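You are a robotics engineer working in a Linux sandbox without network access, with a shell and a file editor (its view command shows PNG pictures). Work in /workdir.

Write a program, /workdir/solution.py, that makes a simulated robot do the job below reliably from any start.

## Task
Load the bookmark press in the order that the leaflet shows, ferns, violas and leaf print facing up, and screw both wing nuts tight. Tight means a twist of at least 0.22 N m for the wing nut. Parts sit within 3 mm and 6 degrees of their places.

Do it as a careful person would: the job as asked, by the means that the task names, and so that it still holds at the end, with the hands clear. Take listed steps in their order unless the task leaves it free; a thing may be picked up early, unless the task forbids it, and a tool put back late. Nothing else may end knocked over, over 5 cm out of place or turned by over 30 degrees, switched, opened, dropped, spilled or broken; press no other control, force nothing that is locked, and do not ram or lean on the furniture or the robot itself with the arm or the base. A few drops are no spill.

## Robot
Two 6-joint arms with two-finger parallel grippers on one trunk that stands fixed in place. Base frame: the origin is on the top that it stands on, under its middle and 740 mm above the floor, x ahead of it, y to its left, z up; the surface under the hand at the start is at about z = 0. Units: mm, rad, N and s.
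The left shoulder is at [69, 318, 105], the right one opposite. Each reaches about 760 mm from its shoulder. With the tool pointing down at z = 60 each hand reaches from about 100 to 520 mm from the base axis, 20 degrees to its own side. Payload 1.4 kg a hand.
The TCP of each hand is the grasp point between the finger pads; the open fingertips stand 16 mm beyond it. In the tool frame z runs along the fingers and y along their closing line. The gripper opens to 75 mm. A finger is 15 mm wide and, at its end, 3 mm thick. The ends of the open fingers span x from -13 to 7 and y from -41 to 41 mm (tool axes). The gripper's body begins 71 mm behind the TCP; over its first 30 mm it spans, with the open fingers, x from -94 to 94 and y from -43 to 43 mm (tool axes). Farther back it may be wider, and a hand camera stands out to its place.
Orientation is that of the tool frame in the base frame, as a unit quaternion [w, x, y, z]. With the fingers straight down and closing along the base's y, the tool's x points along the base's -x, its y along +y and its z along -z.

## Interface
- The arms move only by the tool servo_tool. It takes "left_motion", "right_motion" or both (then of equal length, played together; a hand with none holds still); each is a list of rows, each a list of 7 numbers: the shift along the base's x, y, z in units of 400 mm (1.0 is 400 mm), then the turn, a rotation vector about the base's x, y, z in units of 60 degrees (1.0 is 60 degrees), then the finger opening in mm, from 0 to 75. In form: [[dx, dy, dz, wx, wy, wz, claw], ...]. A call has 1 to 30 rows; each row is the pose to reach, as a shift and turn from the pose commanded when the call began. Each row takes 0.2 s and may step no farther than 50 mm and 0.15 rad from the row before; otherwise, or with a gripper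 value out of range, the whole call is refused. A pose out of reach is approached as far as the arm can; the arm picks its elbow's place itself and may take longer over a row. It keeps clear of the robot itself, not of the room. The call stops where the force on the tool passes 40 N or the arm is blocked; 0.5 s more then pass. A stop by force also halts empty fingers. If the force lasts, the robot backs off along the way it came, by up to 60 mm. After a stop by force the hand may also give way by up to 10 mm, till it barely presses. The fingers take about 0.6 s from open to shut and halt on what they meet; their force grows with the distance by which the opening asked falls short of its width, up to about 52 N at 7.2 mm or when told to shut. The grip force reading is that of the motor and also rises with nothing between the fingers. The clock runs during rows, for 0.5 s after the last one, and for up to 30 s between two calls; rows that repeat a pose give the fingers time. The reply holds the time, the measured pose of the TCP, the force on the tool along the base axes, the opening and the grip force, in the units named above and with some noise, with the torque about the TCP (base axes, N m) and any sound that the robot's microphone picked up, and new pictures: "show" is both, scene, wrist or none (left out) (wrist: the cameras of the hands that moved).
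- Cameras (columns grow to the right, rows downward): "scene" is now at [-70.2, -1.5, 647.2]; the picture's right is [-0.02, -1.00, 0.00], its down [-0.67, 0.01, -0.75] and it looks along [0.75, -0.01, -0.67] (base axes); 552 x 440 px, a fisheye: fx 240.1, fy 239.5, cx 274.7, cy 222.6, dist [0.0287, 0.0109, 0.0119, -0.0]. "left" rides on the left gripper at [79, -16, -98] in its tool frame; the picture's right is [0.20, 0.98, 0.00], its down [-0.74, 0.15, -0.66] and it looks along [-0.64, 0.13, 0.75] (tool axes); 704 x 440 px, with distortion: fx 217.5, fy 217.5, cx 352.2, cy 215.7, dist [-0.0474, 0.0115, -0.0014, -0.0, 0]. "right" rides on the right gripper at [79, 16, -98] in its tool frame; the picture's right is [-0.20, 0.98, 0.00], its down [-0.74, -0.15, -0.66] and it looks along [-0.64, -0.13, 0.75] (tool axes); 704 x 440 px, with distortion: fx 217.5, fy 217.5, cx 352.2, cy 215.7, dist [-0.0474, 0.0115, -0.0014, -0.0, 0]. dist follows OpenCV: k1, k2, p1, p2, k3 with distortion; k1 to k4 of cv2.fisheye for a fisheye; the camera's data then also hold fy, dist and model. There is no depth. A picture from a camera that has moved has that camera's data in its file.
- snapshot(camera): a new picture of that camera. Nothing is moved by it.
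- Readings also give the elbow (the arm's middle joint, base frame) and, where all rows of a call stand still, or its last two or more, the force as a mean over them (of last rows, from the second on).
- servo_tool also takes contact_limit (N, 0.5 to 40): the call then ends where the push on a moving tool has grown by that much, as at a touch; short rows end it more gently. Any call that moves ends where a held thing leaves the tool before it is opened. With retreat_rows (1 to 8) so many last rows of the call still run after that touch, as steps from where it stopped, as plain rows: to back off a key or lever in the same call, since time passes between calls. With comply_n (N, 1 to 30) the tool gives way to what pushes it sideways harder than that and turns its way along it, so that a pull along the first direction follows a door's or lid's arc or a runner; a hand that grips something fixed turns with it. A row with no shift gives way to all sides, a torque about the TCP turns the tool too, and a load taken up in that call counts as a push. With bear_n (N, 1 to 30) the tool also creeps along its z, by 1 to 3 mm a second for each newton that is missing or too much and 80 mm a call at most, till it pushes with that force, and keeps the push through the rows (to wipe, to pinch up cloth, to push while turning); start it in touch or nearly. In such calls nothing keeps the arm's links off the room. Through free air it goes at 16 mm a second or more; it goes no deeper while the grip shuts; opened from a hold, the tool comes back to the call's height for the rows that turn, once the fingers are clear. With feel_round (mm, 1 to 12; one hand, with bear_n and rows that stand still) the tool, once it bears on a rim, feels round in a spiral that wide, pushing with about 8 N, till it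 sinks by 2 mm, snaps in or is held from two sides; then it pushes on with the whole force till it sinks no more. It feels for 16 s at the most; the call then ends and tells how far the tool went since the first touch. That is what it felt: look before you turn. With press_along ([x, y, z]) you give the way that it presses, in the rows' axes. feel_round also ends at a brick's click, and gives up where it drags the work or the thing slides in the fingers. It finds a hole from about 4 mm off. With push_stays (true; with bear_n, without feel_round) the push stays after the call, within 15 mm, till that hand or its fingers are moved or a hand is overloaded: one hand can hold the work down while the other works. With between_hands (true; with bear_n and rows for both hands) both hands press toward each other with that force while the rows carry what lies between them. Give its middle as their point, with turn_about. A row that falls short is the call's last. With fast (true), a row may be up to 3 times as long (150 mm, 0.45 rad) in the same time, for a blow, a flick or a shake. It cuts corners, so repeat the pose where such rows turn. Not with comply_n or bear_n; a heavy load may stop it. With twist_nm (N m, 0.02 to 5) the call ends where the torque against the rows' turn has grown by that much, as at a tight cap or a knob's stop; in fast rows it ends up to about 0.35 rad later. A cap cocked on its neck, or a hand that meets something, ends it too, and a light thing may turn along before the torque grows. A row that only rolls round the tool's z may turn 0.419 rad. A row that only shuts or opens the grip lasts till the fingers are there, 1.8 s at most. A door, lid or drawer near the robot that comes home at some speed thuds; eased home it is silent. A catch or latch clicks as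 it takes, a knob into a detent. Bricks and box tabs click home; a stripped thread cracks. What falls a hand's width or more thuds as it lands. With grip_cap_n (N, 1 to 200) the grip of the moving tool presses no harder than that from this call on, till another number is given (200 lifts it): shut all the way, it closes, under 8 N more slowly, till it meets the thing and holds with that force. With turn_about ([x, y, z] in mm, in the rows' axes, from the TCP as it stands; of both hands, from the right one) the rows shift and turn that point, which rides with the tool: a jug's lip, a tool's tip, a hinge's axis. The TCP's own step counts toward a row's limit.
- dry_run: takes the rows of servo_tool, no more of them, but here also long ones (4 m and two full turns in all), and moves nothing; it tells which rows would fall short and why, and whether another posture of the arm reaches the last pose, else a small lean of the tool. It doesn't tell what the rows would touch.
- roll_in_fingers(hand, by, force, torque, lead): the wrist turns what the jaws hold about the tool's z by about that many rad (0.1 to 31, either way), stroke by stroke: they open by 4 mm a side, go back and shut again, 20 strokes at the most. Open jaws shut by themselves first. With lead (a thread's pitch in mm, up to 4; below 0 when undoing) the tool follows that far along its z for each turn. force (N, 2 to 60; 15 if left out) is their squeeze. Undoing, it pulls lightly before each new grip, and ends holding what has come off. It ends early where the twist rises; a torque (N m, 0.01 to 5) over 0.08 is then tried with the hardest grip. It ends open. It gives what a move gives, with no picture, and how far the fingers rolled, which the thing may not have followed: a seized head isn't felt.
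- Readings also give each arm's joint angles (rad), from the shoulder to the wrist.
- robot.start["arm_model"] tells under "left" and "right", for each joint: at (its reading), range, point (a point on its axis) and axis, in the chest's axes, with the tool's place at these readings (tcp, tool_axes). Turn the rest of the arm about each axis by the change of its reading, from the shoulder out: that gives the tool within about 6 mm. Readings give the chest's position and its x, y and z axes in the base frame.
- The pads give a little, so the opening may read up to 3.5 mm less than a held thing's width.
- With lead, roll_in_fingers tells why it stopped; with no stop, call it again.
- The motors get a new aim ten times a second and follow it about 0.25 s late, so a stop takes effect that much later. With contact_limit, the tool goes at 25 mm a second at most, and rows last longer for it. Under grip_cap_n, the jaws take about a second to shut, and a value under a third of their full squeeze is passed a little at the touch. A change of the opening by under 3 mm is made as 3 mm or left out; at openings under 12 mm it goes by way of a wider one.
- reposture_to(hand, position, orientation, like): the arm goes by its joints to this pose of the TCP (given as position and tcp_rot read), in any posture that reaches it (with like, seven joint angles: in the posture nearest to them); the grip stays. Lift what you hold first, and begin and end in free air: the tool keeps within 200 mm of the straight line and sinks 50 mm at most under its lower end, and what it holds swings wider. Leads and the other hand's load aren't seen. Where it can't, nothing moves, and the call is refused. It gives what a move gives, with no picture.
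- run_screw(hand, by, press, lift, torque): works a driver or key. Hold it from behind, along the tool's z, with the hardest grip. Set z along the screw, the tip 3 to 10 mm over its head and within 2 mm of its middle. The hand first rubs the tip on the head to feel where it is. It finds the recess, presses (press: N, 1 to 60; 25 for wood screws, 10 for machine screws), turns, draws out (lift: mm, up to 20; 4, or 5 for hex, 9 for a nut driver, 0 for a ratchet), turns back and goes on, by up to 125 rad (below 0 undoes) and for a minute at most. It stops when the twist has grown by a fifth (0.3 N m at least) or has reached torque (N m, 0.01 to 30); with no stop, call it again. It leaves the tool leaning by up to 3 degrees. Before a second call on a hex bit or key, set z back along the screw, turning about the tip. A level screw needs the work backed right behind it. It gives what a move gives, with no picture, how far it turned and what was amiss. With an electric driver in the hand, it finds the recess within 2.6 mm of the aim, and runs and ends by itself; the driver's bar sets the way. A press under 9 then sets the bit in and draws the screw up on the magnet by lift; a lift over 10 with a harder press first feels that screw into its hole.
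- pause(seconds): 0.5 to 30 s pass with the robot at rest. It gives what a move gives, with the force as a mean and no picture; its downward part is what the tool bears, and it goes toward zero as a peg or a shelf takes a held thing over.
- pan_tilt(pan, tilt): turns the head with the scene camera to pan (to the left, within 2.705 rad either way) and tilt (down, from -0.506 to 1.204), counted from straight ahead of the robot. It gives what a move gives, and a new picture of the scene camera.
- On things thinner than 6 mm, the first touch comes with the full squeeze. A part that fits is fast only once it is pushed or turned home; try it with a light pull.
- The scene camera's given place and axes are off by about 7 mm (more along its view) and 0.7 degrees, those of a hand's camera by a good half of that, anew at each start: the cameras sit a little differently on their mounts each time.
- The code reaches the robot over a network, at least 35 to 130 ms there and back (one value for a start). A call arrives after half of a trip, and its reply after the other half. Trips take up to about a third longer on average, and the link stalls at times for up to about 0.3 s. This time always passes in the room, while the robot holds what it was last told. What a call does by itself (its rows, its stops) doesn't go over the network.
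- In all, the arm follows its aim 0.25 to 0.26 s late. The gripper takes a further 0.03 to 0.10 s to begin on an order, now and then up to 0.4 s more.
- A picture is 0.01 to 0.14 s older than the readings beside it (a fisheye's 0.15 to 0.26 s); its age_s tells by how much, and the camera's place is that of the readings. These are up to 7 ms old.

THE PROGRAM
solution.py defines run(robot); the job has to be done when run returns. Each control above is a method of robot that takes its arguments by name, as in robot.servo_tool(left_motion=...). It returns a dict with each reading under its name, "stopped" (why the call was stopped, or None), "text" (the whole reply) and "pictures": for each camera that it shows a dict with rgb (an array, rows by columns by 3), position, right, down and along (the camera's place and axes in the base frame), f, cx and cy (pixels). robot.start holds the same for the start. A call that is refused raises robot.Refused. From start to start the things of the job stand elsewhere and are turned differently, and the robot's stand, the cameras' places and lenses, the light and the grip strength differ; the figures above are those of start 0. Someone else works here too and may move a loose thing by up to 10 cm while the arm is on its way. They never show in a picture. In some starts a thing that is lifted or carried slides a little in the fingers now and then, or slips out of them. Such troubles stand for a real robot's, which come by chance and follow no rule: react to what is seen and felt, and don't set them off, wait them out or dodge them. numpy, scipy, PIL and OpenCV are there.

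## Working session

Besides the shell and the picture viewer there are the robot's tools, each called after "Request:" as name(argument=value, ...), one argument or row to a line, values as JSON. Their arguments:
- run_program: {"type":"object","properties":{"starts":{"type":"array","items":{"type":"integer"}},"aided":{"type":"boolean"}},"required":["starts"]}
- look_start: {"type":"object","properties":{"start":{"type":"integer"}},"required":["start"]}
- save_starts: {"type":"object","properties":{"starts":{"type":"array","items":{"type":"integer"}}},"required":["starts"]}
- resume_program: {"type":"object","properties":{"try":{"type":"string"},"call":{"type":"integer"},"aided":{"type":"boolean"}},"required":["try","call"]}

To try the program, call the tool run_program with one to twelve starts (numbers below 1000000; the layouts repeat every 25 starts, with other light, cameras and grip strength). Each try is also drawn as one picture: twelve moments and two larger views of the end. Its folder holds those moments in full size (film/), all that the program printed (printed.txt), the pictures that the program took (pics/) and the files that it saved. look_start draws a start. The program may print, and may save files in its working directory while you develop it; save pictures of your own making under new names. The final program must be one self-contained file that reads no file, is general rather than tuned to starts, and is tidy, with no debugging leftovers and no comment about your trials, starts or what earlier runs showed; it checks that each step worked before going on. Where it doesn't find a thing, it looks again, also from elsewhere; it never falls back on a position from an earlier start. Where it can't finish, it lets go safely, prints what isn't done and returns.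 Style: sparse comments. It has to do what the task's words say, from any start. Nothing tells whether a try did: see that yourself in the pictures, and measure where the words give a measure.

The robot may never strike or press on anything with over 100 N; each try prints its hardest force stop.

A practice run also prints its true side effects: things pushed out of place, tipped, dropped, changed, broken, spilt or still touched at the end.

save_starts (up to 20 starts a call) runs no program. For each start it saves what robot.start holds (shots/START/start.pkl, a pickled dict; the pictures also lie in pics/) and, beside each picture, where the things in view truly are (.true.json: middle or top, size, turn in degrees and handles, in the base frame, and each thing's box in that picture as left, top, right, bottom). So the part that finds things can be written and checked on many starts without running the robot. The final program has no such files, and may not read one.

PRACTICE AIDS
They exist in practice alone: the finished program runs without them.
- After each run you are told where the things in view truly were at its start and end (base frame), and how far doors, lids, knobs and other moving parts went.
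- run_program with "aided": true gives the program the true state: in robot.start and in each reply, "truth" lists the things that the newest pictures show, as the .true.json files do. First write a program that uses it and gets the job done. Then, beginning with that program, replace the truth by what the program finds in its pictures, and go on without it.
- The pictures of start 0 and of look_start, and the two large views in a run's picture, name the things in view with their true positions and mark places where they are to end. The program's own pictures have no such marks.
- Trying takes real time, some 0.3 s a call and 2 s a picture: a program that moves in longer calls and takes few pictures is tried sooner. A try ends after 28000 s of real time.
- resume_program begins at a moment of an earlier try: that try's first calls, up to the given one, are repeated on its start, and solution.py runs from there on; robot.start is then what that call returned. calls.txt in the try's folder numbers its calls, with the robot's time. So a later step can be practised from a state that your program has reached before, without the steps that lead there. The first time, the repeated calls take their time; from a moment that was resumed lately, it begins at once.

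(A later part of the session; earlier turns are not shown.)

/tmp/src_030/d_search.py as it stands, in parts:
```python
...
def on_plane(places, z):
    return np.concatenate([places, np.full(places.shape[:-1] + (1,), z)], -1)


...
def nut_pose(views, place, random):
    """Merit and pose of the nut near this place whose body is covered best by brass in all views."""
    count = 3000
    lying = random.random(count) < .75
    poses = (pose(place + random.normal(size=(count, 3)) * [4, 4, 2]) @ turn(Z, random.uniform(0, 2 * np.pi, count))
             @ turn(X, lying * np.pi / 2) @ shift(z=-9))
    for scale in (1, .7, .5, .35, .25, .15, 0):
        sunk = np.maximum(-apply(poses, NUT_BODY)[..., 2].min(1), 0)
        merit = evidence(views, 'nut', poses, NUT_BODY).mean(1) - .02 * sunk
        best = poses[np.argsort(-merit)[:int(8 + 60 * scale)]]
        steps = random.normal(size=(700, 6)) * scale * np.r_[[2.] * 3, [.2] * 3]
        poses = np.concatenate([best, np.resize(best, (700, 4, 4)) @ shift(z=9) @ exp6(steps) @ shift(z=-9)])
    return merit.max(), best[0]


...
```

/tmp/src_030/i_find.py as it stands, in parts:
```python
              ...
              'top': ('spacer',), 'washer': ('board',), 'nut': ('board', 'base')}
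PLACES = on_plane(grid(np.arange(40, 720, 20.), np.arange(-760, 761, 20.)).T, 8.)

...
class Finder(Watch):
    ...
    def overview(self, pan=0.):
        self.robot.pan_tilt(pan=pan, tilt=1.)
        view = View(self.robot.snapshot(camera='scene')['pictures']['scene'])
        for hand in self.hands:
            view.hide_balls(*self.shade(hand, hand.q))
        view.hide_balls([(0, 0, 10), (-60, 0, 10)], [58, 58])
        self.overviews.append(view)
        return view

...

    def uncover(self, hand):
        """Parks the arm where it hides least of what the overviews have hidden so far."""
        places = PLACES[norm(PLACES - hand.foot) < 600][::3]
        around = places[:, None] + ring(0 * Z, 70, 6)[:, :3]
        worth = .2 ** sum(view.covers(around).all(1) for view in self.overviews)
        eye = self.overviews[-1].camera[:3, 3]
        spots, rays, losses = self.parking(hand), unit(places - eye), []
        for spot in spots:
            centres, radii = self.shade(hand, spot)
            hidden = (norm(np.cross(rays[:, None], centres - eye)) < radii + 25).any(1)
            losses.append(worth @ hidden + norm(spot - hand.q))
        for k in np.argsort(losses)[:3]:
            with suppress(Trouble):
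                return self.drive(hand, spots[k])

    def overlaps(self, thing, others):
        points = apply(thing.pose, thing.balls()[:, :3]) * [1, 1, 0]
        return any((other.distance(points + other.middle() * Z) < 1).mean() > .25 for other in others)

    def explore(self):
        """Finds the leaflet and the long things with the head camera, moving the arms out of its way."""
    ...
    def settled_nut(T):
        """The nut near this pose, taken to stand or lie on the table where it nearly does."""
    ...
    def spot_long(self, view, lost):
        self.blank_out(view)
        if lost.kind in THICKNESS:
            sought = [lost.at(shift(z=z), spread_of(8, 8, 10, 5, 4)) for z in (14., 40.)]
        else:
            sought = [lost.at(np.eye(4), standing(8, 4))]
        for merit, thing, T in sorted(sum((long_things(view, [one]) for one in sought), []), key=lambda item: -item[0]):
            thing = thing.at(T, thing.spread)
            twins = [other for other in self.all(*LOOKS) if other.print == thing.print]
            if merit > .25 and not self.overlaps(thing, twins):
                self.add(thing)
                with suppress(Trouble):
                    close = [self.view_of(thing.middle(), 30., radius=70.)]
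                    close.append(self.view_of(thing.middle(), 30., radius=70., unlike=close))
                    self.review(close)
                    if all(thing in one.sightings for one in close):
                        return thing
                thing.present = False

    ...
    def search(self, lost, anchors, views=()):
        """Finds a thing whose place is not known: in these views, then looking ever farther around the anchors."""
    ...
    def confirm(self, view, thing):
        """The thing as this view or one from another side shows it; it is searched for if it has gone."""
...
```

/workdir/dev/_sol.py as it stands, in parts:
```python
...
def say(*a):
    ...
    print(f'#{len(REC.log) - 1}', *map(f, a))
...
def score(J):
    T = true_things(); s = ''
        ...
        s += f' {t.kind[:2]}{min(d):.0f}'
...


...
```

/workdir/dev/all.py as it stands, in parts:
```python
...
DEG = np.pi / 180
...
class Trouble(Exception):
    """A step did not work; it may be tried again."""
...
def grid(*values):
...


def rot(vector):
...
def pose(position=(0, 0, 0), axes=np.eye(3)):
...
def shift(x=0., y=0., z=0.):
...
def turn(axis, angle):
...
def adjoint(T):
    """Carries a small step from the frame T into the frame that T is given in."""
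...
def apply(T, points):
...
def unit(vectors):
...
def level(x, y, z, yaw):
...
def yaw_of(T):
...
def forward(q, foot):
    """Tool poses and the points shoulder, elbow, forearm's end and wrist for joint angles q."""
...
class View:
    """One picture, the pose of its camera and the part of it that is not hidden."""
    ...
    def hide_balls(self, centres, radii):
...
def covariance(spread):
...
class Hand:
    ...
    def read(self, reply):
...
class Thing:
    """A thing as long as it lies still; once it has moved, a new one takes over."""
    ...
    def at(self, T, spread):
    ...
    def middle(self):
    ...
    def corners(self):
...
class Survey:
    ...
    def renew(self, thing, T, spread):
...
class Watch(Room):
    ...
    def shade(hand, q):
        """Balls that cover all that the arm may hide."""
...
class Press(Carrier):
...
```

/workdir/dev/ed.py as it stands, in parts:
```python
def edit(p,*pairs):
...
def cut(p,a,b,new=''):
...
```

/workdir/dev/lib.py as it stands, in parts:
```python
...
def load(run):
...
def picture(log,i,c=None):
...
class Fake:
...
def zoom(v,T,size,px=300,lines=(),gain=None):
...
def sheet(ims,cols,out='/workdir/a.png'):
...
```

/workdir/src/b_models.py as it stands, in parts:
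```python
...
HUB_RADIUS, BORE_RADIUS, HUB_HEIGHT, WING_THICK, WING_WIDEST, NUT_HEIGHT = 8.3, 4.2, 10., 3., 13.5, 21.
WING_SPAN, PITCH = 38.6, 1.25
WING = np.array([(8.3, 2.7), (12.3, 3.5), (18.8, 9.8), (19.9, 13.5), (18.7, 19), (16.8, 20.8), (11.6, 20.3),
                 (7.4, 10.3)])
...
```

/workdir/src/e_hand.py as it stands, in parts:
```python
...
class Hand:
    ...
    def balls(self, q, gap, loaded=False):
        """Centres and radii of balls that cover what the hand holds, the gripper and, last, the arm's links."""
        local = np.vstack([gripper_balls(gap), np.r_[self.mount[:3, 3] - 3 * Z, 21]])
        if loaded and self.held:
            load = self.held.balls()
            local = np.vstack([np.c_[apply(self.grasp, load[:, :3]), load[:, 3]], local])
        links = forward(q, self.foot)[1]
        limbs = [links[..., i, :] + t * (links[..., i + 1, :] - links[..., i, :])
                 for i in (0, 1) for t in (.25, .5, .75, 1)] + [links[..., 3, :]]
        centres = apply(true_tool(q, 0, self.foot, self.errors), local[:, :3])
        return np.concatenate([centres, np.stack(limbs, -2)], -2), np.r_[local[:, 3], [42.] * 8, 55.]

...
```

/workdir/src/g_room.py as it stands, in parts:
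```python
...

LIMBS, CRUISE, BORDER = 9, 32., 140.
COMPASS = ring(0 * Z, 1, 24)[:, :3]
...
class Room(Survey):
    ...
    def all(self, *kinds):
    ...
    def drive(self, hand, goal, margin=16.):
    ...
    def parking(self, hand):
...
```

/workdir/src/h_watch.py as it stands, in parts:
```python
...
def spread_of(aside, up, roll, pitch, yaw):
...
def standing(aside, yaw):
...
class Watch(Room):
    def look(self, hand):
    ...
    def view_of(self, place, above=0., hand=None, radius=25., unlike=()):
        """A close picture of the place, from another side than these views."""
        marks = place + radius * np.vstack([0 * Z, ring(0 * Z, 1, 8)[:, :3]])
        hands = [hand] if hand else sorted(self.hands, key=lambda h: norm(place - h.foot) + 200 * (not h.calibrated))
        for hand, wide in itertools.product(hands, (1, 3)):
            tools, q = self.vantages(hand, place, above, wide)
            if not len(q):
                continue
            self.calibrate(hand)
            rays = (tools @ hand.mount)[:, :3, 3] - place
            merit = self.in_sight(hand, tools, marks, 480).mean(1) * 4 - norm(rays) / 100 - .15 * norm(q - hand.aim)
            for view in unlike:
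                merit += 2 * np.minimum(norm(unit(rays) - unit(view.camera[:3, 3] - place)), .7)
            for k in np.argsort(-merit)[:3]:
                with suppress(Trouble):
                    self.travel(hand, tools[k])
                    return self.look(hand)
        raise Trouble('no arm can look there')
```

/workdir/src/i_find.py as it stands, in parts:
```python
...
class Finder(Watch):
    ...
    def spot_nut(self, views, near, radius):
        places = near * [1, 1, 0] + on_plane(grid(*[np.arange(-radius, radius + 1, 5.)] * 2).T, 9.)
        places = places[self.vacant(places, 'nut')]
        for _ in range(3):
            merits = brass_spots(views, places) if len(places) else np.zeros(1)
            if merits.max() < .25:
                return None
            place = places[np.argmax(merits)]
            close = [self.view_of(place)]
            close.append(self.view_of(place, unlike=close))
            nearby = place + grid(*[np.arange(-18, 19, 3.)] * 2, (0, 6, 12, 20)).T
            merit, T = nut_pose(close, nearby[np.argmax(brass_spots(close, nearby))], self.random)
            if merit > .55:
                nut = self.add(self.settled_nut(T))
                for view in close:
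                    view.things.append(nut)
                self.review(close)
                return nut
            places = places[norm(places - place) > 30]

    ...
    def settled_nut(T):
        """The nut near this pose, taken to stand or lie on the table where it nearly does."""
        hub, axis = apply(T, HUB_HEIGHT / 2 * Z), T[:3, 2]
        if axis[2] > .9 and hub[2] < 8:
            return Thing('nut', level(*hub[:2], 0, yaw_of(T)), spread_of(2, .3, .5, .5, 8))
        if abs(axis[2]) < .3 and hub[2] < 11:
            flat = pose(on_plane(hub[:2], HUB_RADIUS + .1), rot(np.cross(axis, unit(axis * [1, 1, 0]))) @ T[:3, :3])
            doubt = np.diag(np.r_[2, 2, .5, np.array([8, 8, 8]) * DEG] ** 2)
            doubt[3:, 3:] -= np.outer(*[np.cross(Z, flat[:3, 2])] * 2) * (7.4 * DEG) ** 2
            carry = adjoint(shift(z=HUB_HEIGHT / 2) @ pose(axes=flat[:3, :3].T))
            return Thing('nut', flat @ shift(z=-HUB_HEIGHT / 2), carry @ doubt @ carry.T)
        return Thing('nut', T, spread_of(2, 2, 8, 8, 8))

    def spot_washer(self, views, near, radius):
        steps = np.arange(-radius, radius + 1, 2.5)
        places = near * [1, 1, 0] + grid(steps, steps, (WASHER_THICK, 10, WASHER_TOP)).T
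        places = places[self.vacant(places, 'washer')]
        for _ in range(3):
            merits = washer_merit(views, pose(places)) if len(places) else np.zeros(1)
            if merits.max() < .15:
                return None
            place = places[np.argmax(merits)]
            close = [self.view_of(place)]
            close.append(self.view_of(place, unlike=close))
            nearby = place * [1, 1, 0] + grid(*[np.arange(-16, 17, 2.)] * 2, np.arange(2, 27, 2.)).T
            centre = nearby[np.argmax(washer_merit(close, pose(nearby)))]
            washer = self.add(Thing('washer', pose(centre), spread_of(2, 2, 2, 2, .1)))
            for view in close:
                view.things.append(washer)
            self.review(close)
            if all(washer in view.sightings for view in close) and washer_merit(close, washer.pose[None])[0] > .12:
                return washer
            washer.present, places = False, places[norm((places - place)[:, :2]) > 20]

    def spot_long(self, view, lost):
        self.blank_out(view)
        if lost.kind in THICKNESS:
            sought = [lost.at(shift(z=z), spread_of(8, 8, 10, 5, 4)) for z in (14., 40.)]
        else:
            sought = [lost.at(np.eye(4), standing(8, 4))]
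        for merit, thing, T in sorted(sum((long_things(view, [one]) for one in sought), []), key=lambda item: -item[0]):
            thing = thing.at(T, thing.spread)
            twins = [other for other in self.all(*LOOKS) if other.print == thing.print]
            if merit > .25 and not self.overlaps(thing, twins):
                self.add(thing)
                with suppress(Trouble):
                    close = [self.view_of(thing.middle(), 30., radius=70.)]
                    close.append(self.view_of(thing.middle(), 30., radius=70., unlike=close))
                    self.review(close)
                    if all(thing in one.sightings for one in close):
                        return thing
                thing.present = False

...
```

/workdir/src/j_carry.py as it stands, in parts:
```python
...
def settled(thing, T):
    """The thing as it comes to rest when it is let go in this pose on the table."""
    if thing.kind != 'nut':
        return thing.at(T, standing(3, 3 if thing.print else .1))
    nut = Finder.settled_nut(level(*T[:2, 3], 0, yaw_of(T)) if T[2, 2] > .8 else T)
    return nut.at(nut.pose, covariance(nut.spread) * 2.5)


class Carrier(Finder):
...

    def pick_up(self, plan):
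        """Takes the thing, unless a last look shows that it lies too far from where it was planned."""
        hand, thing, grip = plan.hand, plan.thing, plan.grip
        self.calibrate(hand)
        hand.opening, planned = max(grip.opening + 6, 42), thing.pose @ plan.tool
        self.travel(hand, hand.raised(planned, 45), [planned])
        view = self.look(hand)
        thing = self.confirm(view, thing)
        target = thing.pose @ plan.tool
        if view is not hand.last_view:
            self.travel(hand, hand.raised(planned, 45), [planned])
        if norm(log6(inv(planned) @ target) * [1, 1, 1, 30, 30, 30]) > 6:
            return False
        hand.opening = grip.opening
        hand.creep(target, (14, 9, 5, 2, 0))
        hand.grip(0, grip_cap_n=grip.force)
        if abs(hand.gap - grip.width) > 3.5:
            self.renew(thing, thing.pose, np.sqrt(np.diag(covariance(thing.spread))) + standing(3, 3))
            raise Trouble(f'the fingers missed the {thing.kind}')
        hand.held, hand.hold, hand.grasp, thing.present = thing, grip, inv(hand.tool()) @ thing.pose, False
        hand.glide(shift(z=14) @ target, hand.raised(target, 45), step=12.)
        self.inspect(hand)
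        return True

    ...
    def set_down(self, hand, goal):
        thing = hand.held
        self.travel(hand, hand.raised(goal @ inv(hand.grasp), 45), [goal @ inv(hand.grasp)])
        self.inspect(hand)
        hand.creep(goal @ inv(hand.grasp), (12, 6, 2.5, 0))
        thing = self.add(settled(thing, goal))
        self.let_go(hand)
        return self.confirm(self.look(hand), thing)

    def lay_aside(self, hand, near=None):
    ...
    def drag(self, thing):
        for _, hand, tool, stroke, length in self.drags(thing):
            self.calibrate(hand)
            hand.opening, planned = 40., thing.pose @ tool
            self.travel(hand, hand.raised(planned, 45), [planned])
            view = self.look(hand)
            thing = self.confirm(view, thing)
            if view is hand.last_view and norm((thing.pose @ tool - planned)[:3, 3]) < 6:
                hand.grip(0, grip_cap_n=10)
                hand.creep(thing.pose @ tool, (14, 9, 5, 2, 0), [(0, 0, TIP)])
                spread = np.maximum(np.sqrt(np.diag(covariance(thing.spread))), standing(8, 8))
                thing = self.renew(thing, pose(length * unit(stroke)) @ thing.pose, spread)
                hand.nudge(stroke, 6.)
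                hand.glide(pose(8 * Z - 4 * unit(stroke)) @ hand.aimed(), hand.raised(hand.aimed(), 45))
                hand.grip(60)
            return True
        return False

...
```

View /workdir/a.png

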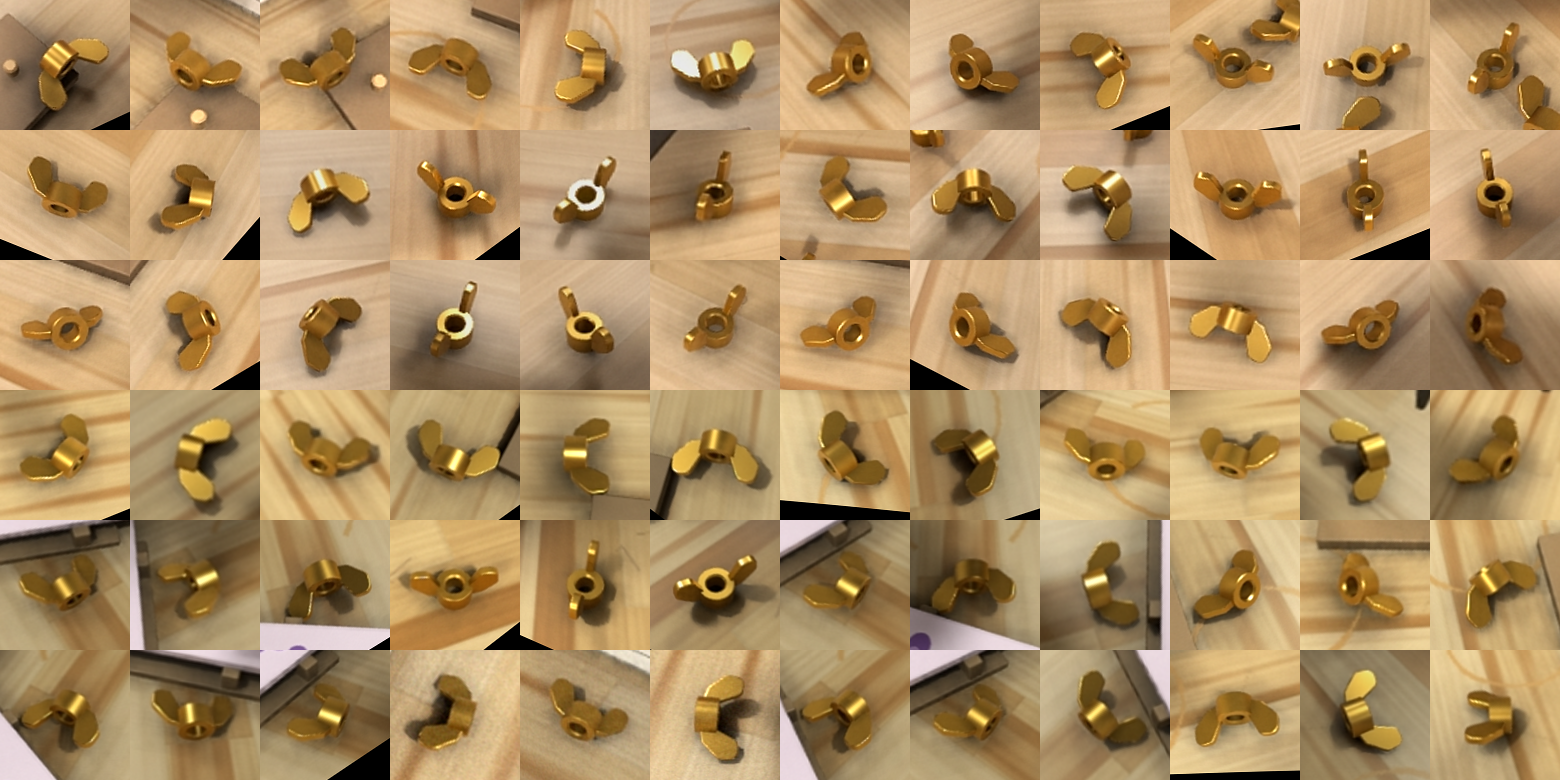

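```bash
cd /workdir; python3 - <<'E'
exec(open('dev/ed.py').read())
edit('d_search.py','''    lying = random.random(count) < .75
''','''    tilts = random.choice(NUT_TILTS, count, p=(.2, .45, .35))
''',"turn(X, lying * np.pi / 2)","turn(X, tilts)")
edit('b_models.py',"WING_SPAN, PITCH = 38.6, 1.25","WING_SPAN, PITCH = 38.6, 1.25\nNUT_TILTS, HUB_LEVELS = np.array([0, 90, 123]) * DEG, (5., 8.4, 9.7)  # standing, lying, tipped onto its wings")
edit('i_find.py','''            close = [self.view_of(place)]
            close.append(self.view_of(place, unlike=close))
            nearby = place + grid(''','''            close = self.views_of(place, 3)
            nearby = place + grid(''',
'''            close = [self.view_of(place)]
            close.append(self.view_of(place, unlike=close))
            nearby = place * [1, 1, 0]''','''            close = self.views_of(place, 2)
            nearby = place * [1, 1, 0]''',
'''                    close = [self.view_of(thing.middle(), 30., radius=70.)]
                    close.append(self.view_of(thing.middle(), 30., radius=70., unlike=close))
''','''                    close = self.views_of(thing.middle(), 2, above=30., radius=70.)
''')
cut('i_find.py','''        """The nut near this pose, taken''','''    def spot_washer''','''        """The nut near this pose, taken to rest on the table where it nearly does."""
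        hub, axis = apply(T, HUB_HEIGHT / 2 * Z), T[:3, 2]
        way = np.argmin(abs(NUT_TILTS - np.arccos(axis[2])))
        across, astray = unit(np.cross(Z, axis)), NUT_TILTS[way] - np.arccos(axis[2])
        if abs(astray) > .45 or hub[2] > HUB_LEVELS[way] + 2.6:
            return Thing('nut', T, spread_of(2, 2, 8, 8, 8))
        rested = pose(on_plane(hub[:2], HUB_LEVELS[way]), rot(astray * across) @ T[:3, :3])
        doubt = covariance(spread_of(2, .5, 8, 8, 8))
        doubt[3:, 3:] -= (np.outer(across, across) if way else np.diag([1, 1, 0])) * (7.7 * DEG) ** 2
        carry = adjoint(shift(z=HUB_HEIGHT / 2) @ pose(axes=rested[:3, :3].T))
        return Thing('nut', rested @ shift(z=-HUB_HEIGHT / 2), carry @ doubt @ carry.T)

''')
edit('h_watch.py',"""        raise Trouble('no arm can look there')
""","""        raise Trouble('no arm can look there')

    def views_of(self, place, count, **options):
        views = []
        for _ in range(count):
            views.append(self.view_of(place, unlike=views, **options))
        return views
""")
edit('j_carry.py','''    nut = Finder.settled_nut(level(*T[:2, 3], 0, yaw_of(T)) if T[2, 2] > .8 else T)
    return nut.at(nut.pose, covariance(nut.spread) * 2.5)
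''','''    return Finder.settled_nut(level(*T[:2, 3], 0, yaw_of(T)) if T[2, 2] > .8 else T)
''',
'''            self.renew(thing, thing.pose, np.sqrt(np.diag(covariance(thing.spread))) + standing(3, 3))
''','''            self.disturb(thing, thing.pose, 3)
''',
'''                spread = np.maximum(np.sqrt(np.diag(covariance(thing.spread))), standing(8, 8))
                thing = self.renew(thing, pose(length * unit(stroke)) @ thing.pose, spread)
''','''                self.disturb(thing, pose(length * unit(stroke)) @ thing.pose, 8)
''',
'''    def pick_up(self, plan):''','''    def disturb(self, thing, T, doubt):
        """Takes it that the thing now lies about there; a nut may have rolled over and has to be found anew."""
        spread = np.maximum(np.sqrt(np.diag(covariance(thing.spread))), standing(doubt, doubt))
        self.renew(thing, T, spread).present = thing.kind != 'nut'

    def pick_up(self, plan):''',
'''        return self.confirm(self.look(hand), thing)
''','''        view = self.look(hand)
        return self.search(thing, [thing.middle()], [view]) if thing.kind == 'nut' else self.confirm(view, thing)
''')
E
awk '{n=substr($1,2)+0} n>=294&&n<312' runs/034_start22/trace.txt | cut -c1-130; cut -c1-150 runs/034_start10/trace.txt | head -40; sed -n '1,/^def metal/p' src/d_search.py
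```

```text
#298 pick nut 9.50 left 10.96 [279.7 161.2 8.5] 5.36 -> [331.6 116.6 4.9] 60.07
#300   see nut True 0.44/1.00/1.1  0.66
#305   creep 0.18 0.52
#307 TROUBLE the left arm was stopped: stopped in row 5 (left hand): the held thing left the tool; the commanded pose is now the m
#308 search nut
#24 explored 6  vi9 fe10 sp14 ba12 bo9 sp254
#43 tour right True [-1.4 0.3 0.5 2.0 -3.7 -2.8] [15.1 -2.0 -3.3]
#43   see viola True 0.88/1.00/1.0  
#43   see fern True 0.90/1.00/0.7  
#43   see spacer True 0.64/0.92/1.2  
#43   see base True 0.61/1.00/2.4  
#43   see board True 0.71/1.00/3.5  
#61 tour left True [-0.6 0.4 0.0 1.6 -2.5 0.8] [9.5 -2.7 -2.4]
#63   see spacer False 0.30/0.90/-1.0  
#63 search spacer
#67 TROUBLE no arm can look there view_of/spot_long/spot/search/gather
#67 TROUBLE no arm can look there view_of/spot_long/spot/search/gather
#67 TROUBLE no arm can look there view_of/spot_long/spot/search/gather
#67 TROUBLE no arm can look there view_of/spot_long/spot/search/gather
#67 TROUBLE no arm can look there view_of/spot_long/spot/search/gather
#67 TROUBLE no arm can look there view_of/spot_long/spot/search/gather
#67 TROUBLE no arm can look there view_of/spot_long/spot/search/gather
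#71 TROUBLE no arm can look there view_of/spot_long/spot/search/gather
#75 TROUBLE no arm can look there view_of/spot_long/spot/search/gather
#75 TROUBLE no arm can look there view_of/spot_long/spot/search/gather
#75 TROUBLE no arm can look there view_of/spot_long/spot/search/gather
#75 TROUBLE no arm can look there view_of/spot_long/spot/search/gather
#75 TROUBLE no arm can look there view_of/spot_long/spot/search/gather
#75 TROUBLE no arm can look there view_of/spot_long/spot/search/gather
#75 TROUBLE no arm can look there view_of/spot_long/spot/search/gather
#75 TROUBLE no arm can look there view_of/spot_long/spot/search/gather
#111 found spacer [602.9 25.3 -0.2]
#111 search top
#150 TROUBLE a top cannot be found search/gather/take_stock/run/run
# ---------------------------------------------------------------- finding things anywhere in a picture

CELL = 3.
TABLE = np.stack(np.meshgrid(np.arange(-60, 790, CELL), np.arange(-840, 840, CELL), indexing='ij'), -1)

# Mean and spread of what looks() measures on each kind of face.
LOOKS = {
    'fern': ((.4, -.22, .05, -.5, -.2, -.33, -1.7, -.8), (.35, .05, .1, .13, .05, .09, .5, .6)),
    'viola': ((.5, -.08, .36, -.28, .13, .2, -1., -.8), (.35, .06, .09, .1, .04, .06, .55, .6)),
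    'spacer': ((0, .1, -.1, 0, 0, -.01, -2.9, -.8), (.35, .05, .06, .08, .02, .03, .5, .5)),
    'top': ((.17, .04, -.08, -.3, .05, -.05, -.3, -.9), (.35, .05, .06, .09, .03, .03, .35, .55)),
    'base': ((-.5, .16, -.03, .13, .02, -.03, -2.7, .4), (.35, .05, .07, .1, .03, .03, .45, .35)),
    'board': ((-.4, .03, -.01, -.03, -.01, .02, -1.1, 0), (.35, .04, .06, .12, .03, .04, .6, .12))}


def on_plane(places, z):
    return np.concatenate([places, np.full(places.shape[:-1] + (1,), z)], -1)


def tones(rgb):
    """Brightness, redness and blueness on a log scale."""
    red, green, blue = np.moveaxis(np.log(rgb + 4), -1, 0)
    return np.stack([(red + green + blue) / 3, red - green, blue - green], -1)


def patch(view, T, points):
    """The tones at these points of the frame T, NaN where they are hidden."""
    where = view.project(T, points)
    return np.where(view.shows(where)[..., None], tones(sample(view.rgb(), where)), np.nan)


def shown_mean(values):
    values = values.reshape(-1, 3)
    shown = values[np.isfinite(values[:, 0])]
    return shown.mean(0) if len(shown) > .3 * len(values) else np.full(3, np.nan)


@lru_cache(None)
def table_tone(view):
    places = on_plane(TABLE[25:220:4, ::4].reshape(-1, 2), 0)
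    values = patch(view, np.eye(4), places[view.covers(places, .8)])
    return np.median(values, 0) if len(values) else np.zeros(3)


def looks(view, face):
    """Colour of a long face, and how its print, its spots and its holes stand out."""
    def tone(xs, ys):
        return patch(view, face, on_plane(grid(xs, ys).T, 0)).reshape(len(xs), len(ys), 3)

    along = np.arange(-56, 57, 4)
    margin, middle = shown_mean(tone(along, (-20, -18.5, 18.5, 20))), tone(along, (-8, -4, 0, 4, 8))
    holes = shown_mean(tone((-83.5, -80.5, 80.5, 83.5), (-1.5, 1.5))) - shown_mean(tone((-82, 82), (-14, -11, 11, 14)))
    spots = shown_mean(abs(middle[4:] - 2 * middle[2:-2] + middle[:-4]))
    return np.r_[margin - table_tone(view), shown_mean(middle) - margin, np.log(spots[0] + .03), holes[0]]


def oddness(view, face):
    """For each kind, how unlike it the face looks; None where too little of it shows."""
    values = looks(view, face)
    if np.isfinite(values[:6]).all():
        return {kind: np.nanmean(np.log1p(((values - mean) / spread) ** 2)) for kind, (mean, spread) in LOOKS.items()}


def resembles(view, face, kind):
    odd = oddness(view, face)
    return odd is None or odd[kind] < min(odd.values()) + .3


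def moved(image, offset):
    return np.roll(image, tuple(-np.round(offset / CELL).astype(int)), (0, 1))


def smear(image, way, reach):
    steps = np.linspace(-reach, reach, int(reach / 4) + 1)
    return sum(moved(image, way * step) for step in steps) / len(steps)


def rectangles(view, z, count=30):
    """Level frames at this height where edges form a plate's outline, the clearest first."""
    where = view.project(np.eye(4), on_plane(TABLE, z))
    fine = norm(np.gradient(where, axis=0))[..., None] > 2.2
    field = edge_field(np.where(fine, sample(view.rgb(1.3), where), sample(view.rgb(0), where)), .8, .02)
    shown = cv2.erode(view.covers(on_plane(TABLE, z)).astype(np.float32), np.ones((5, 5)))
    best, yaws = np.zeros(shown.shape), np.zeros(shown.shape)
    for yaw in np.arange(0, 180, 3.6) * DEG:
        along, across = rot(yaw * Z)[:2, :2].T
        edge = blur(field[..., :2] @ np.float32([np.cos(2 * yaw), -np.sin(2 * yaw)]), .7)
        long = smear(.15 * (1 - shown) + edge * shown, along, 93).clip(0) ** .5
        short = smear(.15 * (1 - shown) - edge * shown, across, 18).clip(0) ** .5
        ends = sum(np.maximum(moved(short, along * side * 95), moved(short, along * side * 101)) for side in (1, -1))
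        for half, weight in ((19, .85), (25, 1), (30, .85)):
            merit = moved(long, across * half) * moved(long, -across * half) * ends * weight
            yaws[merit > best], best = yaw, np.maximum(best, merit)
    best *= shown
    peaks = np.argwhere((best >= cv2.dilate(best, np.ones((7, 7)))) & (best > .1))
    return [level(*TABLE[i, j], z, yaws[i, j]) for i, j in peaks[np.argsort(-best[tuple(peaks.T)])[:count]]]


def long_things(view, sought):
    """Merit, sought thing and pose for everything in the view that looks like one of these long things."""
    found, eye = [], view.camera[:3, 3]
    for frame in rectangles(view, np.mean([thing.face()[2, 3] for thing in sought])):
        rough = oddness(view, frame)
        for thing in sought:
            if rough is None or rough[thing.print] > min(rough.values()) + .6:
                continue
            place = eye + (frame[:3, 3] - eye) * (thing.face()[2, 3] - eye[2]) / (frame[2, 3] - eye[2])
            fit = locate(view, thing.model, level(*place[:2], thing.pose[2, 3], yaw_of(frame)), thing.spread)
            odd = oddness(view, fit.pose @ shift(z=thing.top))
            if odd and odd[thing.print] < min(odd.values()) + .05:
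                merit = fit.score * min(1, fit.share + .15) - .25 * odd[thing.print]
                if thing.kind == 'board':
                    merit += np.clip(washer_merit([view], fit.pose @ WASHER_SEATS).mean() - .08, -.15, .15)
                found.append((merit, thing, fit.pose))
    return found


def find_leaflet(view):
    """The fit of the bright leaning sheet, which faces the robot's side of the table."""
    rows = leaflet_edges(0 * Z)[1::3]
    places = on_plane(grid(np.arange(300, 720, 10.), np.arange(-560, 561, 10.)).T, 0)
    light, found = tones(view.rgb()) @ np.float32([1, 0, 1]), []
    for yaw in np.arange(-165, -14, 3.) * DEG:
        poses = pose(places) @ turn(Z, yaw) @ LEAFLET_LEAN
        inner, outer = (view.project(poses, rows[:, :3] + side * 9 * rows[:, 6:9]) for side in (-1, 1))
        middle = (inner + outer) / 2
        merit = agreement(sample(view.field(1.3), middle), unit(outer - inner), 0)
        merit += .4 * np.tanh(4 * (sample(light, inner) - sample(light, outer)))
        merit = np.where(view.shows(middle), merit, .15).mean(1)
        found.append((merit.max(), poses[merit.argmax()]))
    fits = [locate(view, leaflet_edges, T, [12, 5, 8, .7 * DEG, 2 * DEG, DEG])
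            for _, T in sorted(found, key=lambda item: -item[0])[:4]]
    return max(fits, key=lambda fit: fit.score * min(fit.share, .6))


@lru_cache(24)
def metal(view, kind):
```

```bash
cd /workdir/dev; for k in spacer top base board fern viola washer nut; do echo $k $(cat ../runs/03*/trace.txt ../runs/022*/trace.txt | grep "see $k True" | awk '{print substr($5,1,4)}' | sort | awk '{a[NR]=$1} END{print NR, a[1],a[2],a[3],a[int(NR*.1)+1],a[int(NR/2)],a[NR]}'); done; cat > o1.py <<'E'
from lib import *
log,notes=load(sys.argv[1]);ims=[]
r=Fake(log);r.start=dict(r.start,pictures={c:picture(log,0,c) for c in r.start['pictures']});J=Press(r)
for i,(n,a,rep) in enumerate(log):
    if n=='pan_tilt':
        for h in J.hands: h.read(rep)
        v=View(picture(log,i+1))
        for h in J.hands: v.hide_balls(*J.shade(h,h.q))
        im=v.lens['rgb'][...,::-1].copy();im[cv2.morphologyEx(v.open,cv2.MORPH_GRADIENT,np.ones((2,2)))>0]=(0,0,255);ims.append(im)
sheet(ims[:6],3)
E
python3 o1.py 034_start10
```

```text
spacer 43 0.43 0.50 0.51 0.55 0.69 0.89
top 22 0.53 0.54 0.60 0.60 0.72 0.87
base 130 0.52 0.53 0.53 0.57 0.65 0.88
board 14 0.43 0.44 0.44 0.44 0.63 0.81
fern 27 0.68 0.70 0.70 0.70 0.84 0.95
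viola 25 0.43 0.70 0.71 0.71 0.85 0.93
washer 24 0.44 0.46 0.60 0.60 0.72 0.86
nut 105 0.28 0.28 0.31 0.43 0.56 0.73cat: '../runs/022*/trace.txt': No such file or directory
cat: '../runs/022*/trace.txt': No such file or directory
cat: '../runs/022*/trace.txt': No such file or directory
cat: '../runs/022*/trace.txt': No such file or directory
cat: '../runs/022*/trace.txt': No such file or directory
cat: '../runs/022*/trace.txt': No such file or directory
cat: '../runs/022*/trace.txt': No such file or directory
cat: '../runs/022*/trace.txt': No such file or directory
```

View /workdir/a.png

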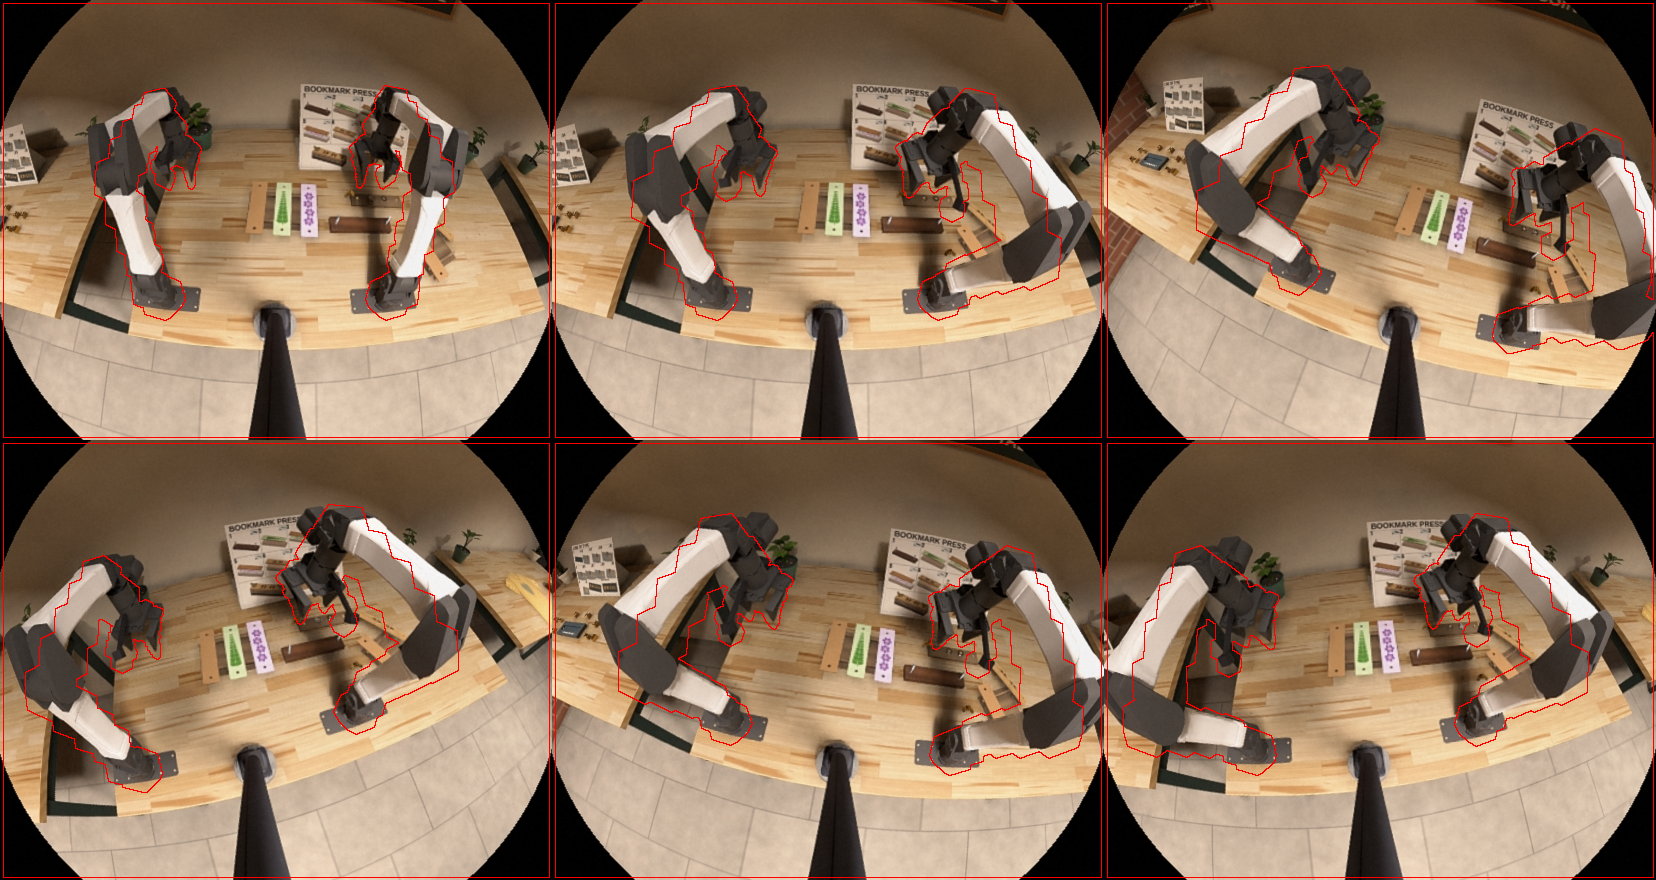

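```bash
cd /workdir; python3 - <<'E'
exec(open('dev/ed.py').read())
edit('e_hand.py','''        links = forward(q, self.foot)[1]
        limbs = [links[..., i, :] + t * (links[..., i + 1, :] - links[..., i, :])
                 for i in (0, 1) for t in (.25, .5, .75, 1)] + [links[..., 3, :]]
''','''        shoulder, elbow, cuff, wrist = np.moveaxis(forward(q, self.foot)[1], -2, 0)
        knuckle = elbow - rot(q[..., :1] * Z) @ rot(q[..., 1:3].sum(-1)[..., None] * Y) @ (60 * X)
        limbs = [shoulder + t * (elbow - shoulder) for t in (.25, .5, .75, 1)]
        limbs += [knuckle + t * (cuff - knuckle) for t in (0, .25, .5, .75, 1)] + [wrist]
''',"[42.] * 8, 55.]","[42.] * 9, 55.]")
edit('g_room.py',"LIMBS, CRUISE, BORDER = 9,","LIMBS, CRUISE, BORDER = 10,")
cut('i_find.py','    def uncover(self, hand):','    def overlaps','''    def uncover(self):
        """Swings the arms inward or outward, so that they hide other parts of the table than in the last overview."""
        for hand in self.hands:
            heading = -np.sign(hand.foot[1]) * SWINGS[len(self.overviews) % len(SWINGS)] * DEG
            spots = self.parking(hand)
            for spot in spots[np.argsort(abs(spots[:, 0] - heading) + spots[:, 1] / 4)[:3]]:
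                with suppress(Trouble):
                    self.drive(hand, spot)
                    break

''')
edit('i_find.py','''                break
            for hand in self.hands:
                self.uncover(hand)
''','''                break
            self.uncover()
''','''                    for hand in self.hands:
                        self.uncover(hand)
''','''                    self.uncover()
''',"PLACES = on_plane","SWINGS = (0, 75, -60, 45, 90, -30)\nPLACES = on_plane",
'''                    if all(thing in one.sightings for one in close):
''','''                    if (all(thing in one.sightings and one.astray[thing] < 8 for one in close)
                            and np.mean([one.fits[thing].score for one in close]) > .52
                            and apply(thing.pose, thing.corners())[:, 2].min() > -4):
''')
edit('dev/o1.py',"sheet(ims[:6],3)","sheet(ims[:6],3)")
E
cat > dev/x_explore.py <<'E'


def run(robot):
    J = Press(robot); J.explore(); say(len(J.overviews), score(J))
E
dev/b.sh dev/x_explore.py
```

```text
(no output)
```

Request:
run_program(
  starts=[10,14,15],
  aided=true,
)

```text
start 10: the program ran to its end; ended at 100 s after 27 calls; force stops 0; side effects: none; picture: runs/035_start10/film.png
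truly, at the start (base frame, mm): bookmark press base middle [295.0, -263.0, 29.0], turned -90.0 degrees; fern blotter middle [352.0, -21.0, 18.0], turned -3.0 degrees; corrugated spacer middle [194.0, -470.0, 18.0], turned 23.0 degrees; viola blotter middle [348.0, -101.0, 18.0], turned -3.0 degrees; corrugated spacer middle [356.0, 59.0, 18.0], turned -3.0 degrees; press top board middle [318.0, -542.0, 16.0], turned 38.0 degrees; wide washer middle [397.0, -321.0, 19.0], turned -91.0 degrees; wide washer middle [397.0, -365.0, 19.0], turned -91.0 degrees; wing nut middle [414.0, -245.0, 15.0], turned -114.0 degrees; wing nut board middle [397.0, -343.0, 10.0], turned -91.0 degrees; leaflet middle [635.0, -288.0, 133.0], turned -88.0 degrees; yard pothos middle [687.0, 305.0, 87.0], turned -95.0 degrees; blotter rest middle [352.0, -21.0, 8.0], turned -93.0 degrees; press board rest middle [210.0, -507.0, 8.0], turned -67.0 degrees
truly, at the end (base frame, mm): bookmark press base middle [295.0, -263.0, 29.0], turned -90.0 degrees; fern blotter middle [352.0, -21.0, 18.0], turned -3.0 degrees; corrugated spacer middle [194.0, -470.0, 18.0], turned 23.0 degrees; viola blotter middle [348.0, -101.0, 18.0], turned -3.0 degrees; corrugated spacer middle [356.0, 59.0, 18.0], turned -3.0 degrees; press top board middle [318.0, -542.0, 16.0], turned 38.0 degrees; wide washer middle [397.0, -321.0, 19.0], turned -91.0 degrees; wide washer middle [397.0, -365.0, 19.0], turned -91.0 degrees; wing nut middle [197.0, -369.0, 9.0], turned -95.0 degrees; wing nut middle [414.0, -245.0, 15.0], turned -114.0 degrees; wing nut board middle [397.0, -343.0, 10.0], turned -91.0 degrees; press board rest middle [210.0, -507.0, 8.0], turned -67.0 degrees; blotter rest middle [352.0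, -21.0, 8.0], turned -93.0 degrees; leaflet middle [635.0, -288.0, 133.0], turned -88.0 degrees; yard pothos middle [687.0, 305.0, 87.0], turned -95.0 degrees
#27 6  fe11 vi10 sp15 bo12 ba11 sp315
cpu 57 MB 260

start 14: the program ran to its end; ended at 85 s after 25 calls; force stops 0; side effects: none; picture: runs/035_start14/film.png
truly, at the start (base frame, mm): bookmark press base middle [247.0, -283.0, 29.0], turned -60.0 degrees; fern blotter middle [241.0, -18.0, 18.0], turned 40.0 degrees; corrugated spacer middle [251.0, -550.0, 18.0], turned 23.0 degrees; viola blotter middle [292.0, -79.0, 18.0], turned 40.0 degrees; corrugated spacer middle [190.0, 44.0, 18.0], turned 40.0 degrees; press top board middle [366.0, -618.0, 19.0], turned 40.0 degrees; wide washer middle [365.0, -278.0, 19.0], turned -90.0 degrees; wide washer middle [365.0, -322.0, 19.0], turned -90.0 degrees; wing nut middle [423.0, -322.0, 9.0], turned 130.0 degrees; wing nut middle [438.0, -244.0, 9.0], turned 59.0 degrees; wing nut board middle [365.0, -300.0, 10.0], turned -90.0 degrees; leaflet middle [614.0, -175.0, 133.0], turned -77.0 degrees; yard pothos middle [687.0, 305.0, 87.0], turned -95.0 degrees; press board rest middle [267.0, -587.0, 8.0], turned -67.0 degrees; blotter rest middle [241.0, -18.0, 8.0], turned -50.0 degrees
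truly, at the end (base frame, mm): bookmark press base middle [247.0, -283.0, 29.0], turned -60.0 degrees; fern blotter middle [241.0, -18.0, 18.0], turned 40.0 degrees; corrugated spacer middle [251.0, -550.0, 18.0], turned 23.0 degrees; viola blotter middle [292.0, -79.0, 18.0], turned 40.0 degrees; corrugated spacer middle [190.0, 44.0, 18.0], turned 40.0 degrees; press top board middle [366.0, -618.0, 19.0], turned 40.0 degrees; wide washer middle [365.0, -278.0, 19.0], turned -90.0 degrees; wide washer middle [365.0, -322.0, 19.0], turned -90.0 degrees; wing nut middle [423.0, -322.0, 9.0], turned 130.0 degrees; wing nut middle [438.0, -244.0, 9.0], turned 59.0 degrees; wing nut board middle [365.0, -300.0, 10.0], turned -90.0 degrees; press board rest middle [267.0, -587.0, 8.0], turned -67.0 degrees; blotter rest middle [241.0, -18.0, 8.0], turned -50.0 degrees; yard pothos middle [687.0, 305.0, 87.0], turned -95.0 degrees; leaflet middle [614.0, -175.0, 133.0], turned -77.0 degrees
#25 6  fe11 vi11 sp10 bo17 ba10 sp16 to16
cpu 54 MB 260

start 15: the program ran to its end; ended at 42 s after 11 calls; force stops 0; side effects: none; picture: runs/035_start15/film.png
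truly, at the start (base frame, mm): bookmark press base middle [279.0, 300.0, 29.0], turned -90.0 degrees; fern blotter middle [248.0, 595.0, 18.0], turned -29.0 degrees; corrugated spacer middle [342.0, 87.0, 18.0], turned -22.0 degrees; viola blotter middle [208.0, 526.0, 18.0], turned -29.0 degrees; corrugated spacer middle [287.0, 665.0, 18.0], turned -29.0 degrees; press top board middle [292.0, 10.0, 22.0], turned 149.0 degrees; wide washer middle [406.0, 331.0, 19.0], turned -105.0 degrees; wide washer middle [394.0, 289.0, 19.0], turned -105.0 degrees; wing nut middle [410.0, 202.0, 8.0], turned 110.0 degrees; wing nut middle [223.0, 336.0, 9.0], turned 93.0 degrees; wing nut board middle [400.0, 310.0, 10.0], turned -105.0 degrees; leaflet middle [587.0, 369.0, 133.0], turned -84.0 degrees; press board rest middle [327.0, 50.0, 8.0], turned -112.0 degrees; yard pilea middle [677.0, -295.0, 98.0], turned -162.0 degrees; blotter rest middle [248.0, 595.0, 8.0], turned -119.0 degrees
truly, at the end (base frame, mm): bookmark press base middle [279.0, 300.0, 29.0], turned -90.0 degrees; fern blotter middle [248.0, 595.0, 18.0], turned -29.0 degrees; corrugated spacer middle [342.0, 87.0, 18.0], turned -22.0 degrees; viola blotter middle [208.0, 526.0, 18.0], turned -29.0 degrees; corrugated spacer middle [287.0, 665.0, 18.0], turned -29.0 degrees; press top board middle [292.0, 10.0, 22.0], turned 149.0 degrees; wide washer middle [406.0, 331.0, 19.0], turned -105.0 degrees; wide washer middle [394.0, 289.0, 19.0], turned -105.0 degrees; wing nut middle [410.0, 202.0, 8.0], turned 110.0 degrees; wing nut middle [223.0, 336.0, 9.0], turned 93.0 degrees; blotter rest middle [248.0, 595.0, 8.0], turned -119.0 degrees; press board rest middle [327.0, 50.0, 8.0], turned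 -112.0 degrees; wing nut board middle [400.0, 310.0, 10.0], turned -105.0 degrees; yard pilea middle [677.0, -295.0, 98.0], turned -162.0 degrees; leaflet middle [587.0, 369.0, 133.0], turned -84.0 degrees
#11 3  to8 bo13 sp11 fe11 ba9 vi9 sp526
cpu 33 MB 246
```

```bash
cd /workdir/dev; cat > o2.py <<'E'
from lib import *
ims=[]
for run,pl in (('035_start10',(250,-500,15)),('035_start14',(300,-580,15)),('035_start15',(260,620,15))):
    log,notes=load(run);row=[]
    r=Fake(log);r.start=dict(r.start,pictures={c:picture(log,0,c) for c in r.start['pictures']});J=Press(r)
    for i,(n,a,rep) in enumerate(log):
        if n=='pan_tilt':
            for h in J.hands: h.read(rep)
            v=View(picture(log,i+1))
            for h in J.hands: v.hide_balls(*J.shade(h,h.q))
            v.lens['rgb'][v.open==0]//=2
            print(run,[round(h.q[0]/DEG) for h in J.hands]);row.append(zoom(v,pose(pl),480,270))
    ims+=row+[row[0]*0]*(6-len(row))
sheet(ims,6)
E
python3 o2.py
```

```text
035_start10 [0, 0]
035_start10 [-75, 30]
035_start10 [-15, -30]
035_start10 [-45, 45]
035_start10 [-60, 75]
035_start10 [-15, -30]
035_start14 [0, 0]
035_start14 [-75, 30]
035_start14 [-15, -30]
035_start14 [-45, 45]
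035_start14 [-60, 75]
035_start14 [-15, -29]
035_start15 [0, 0]
035_start15 [-75, 60]
035_start15 [60, 15]
```

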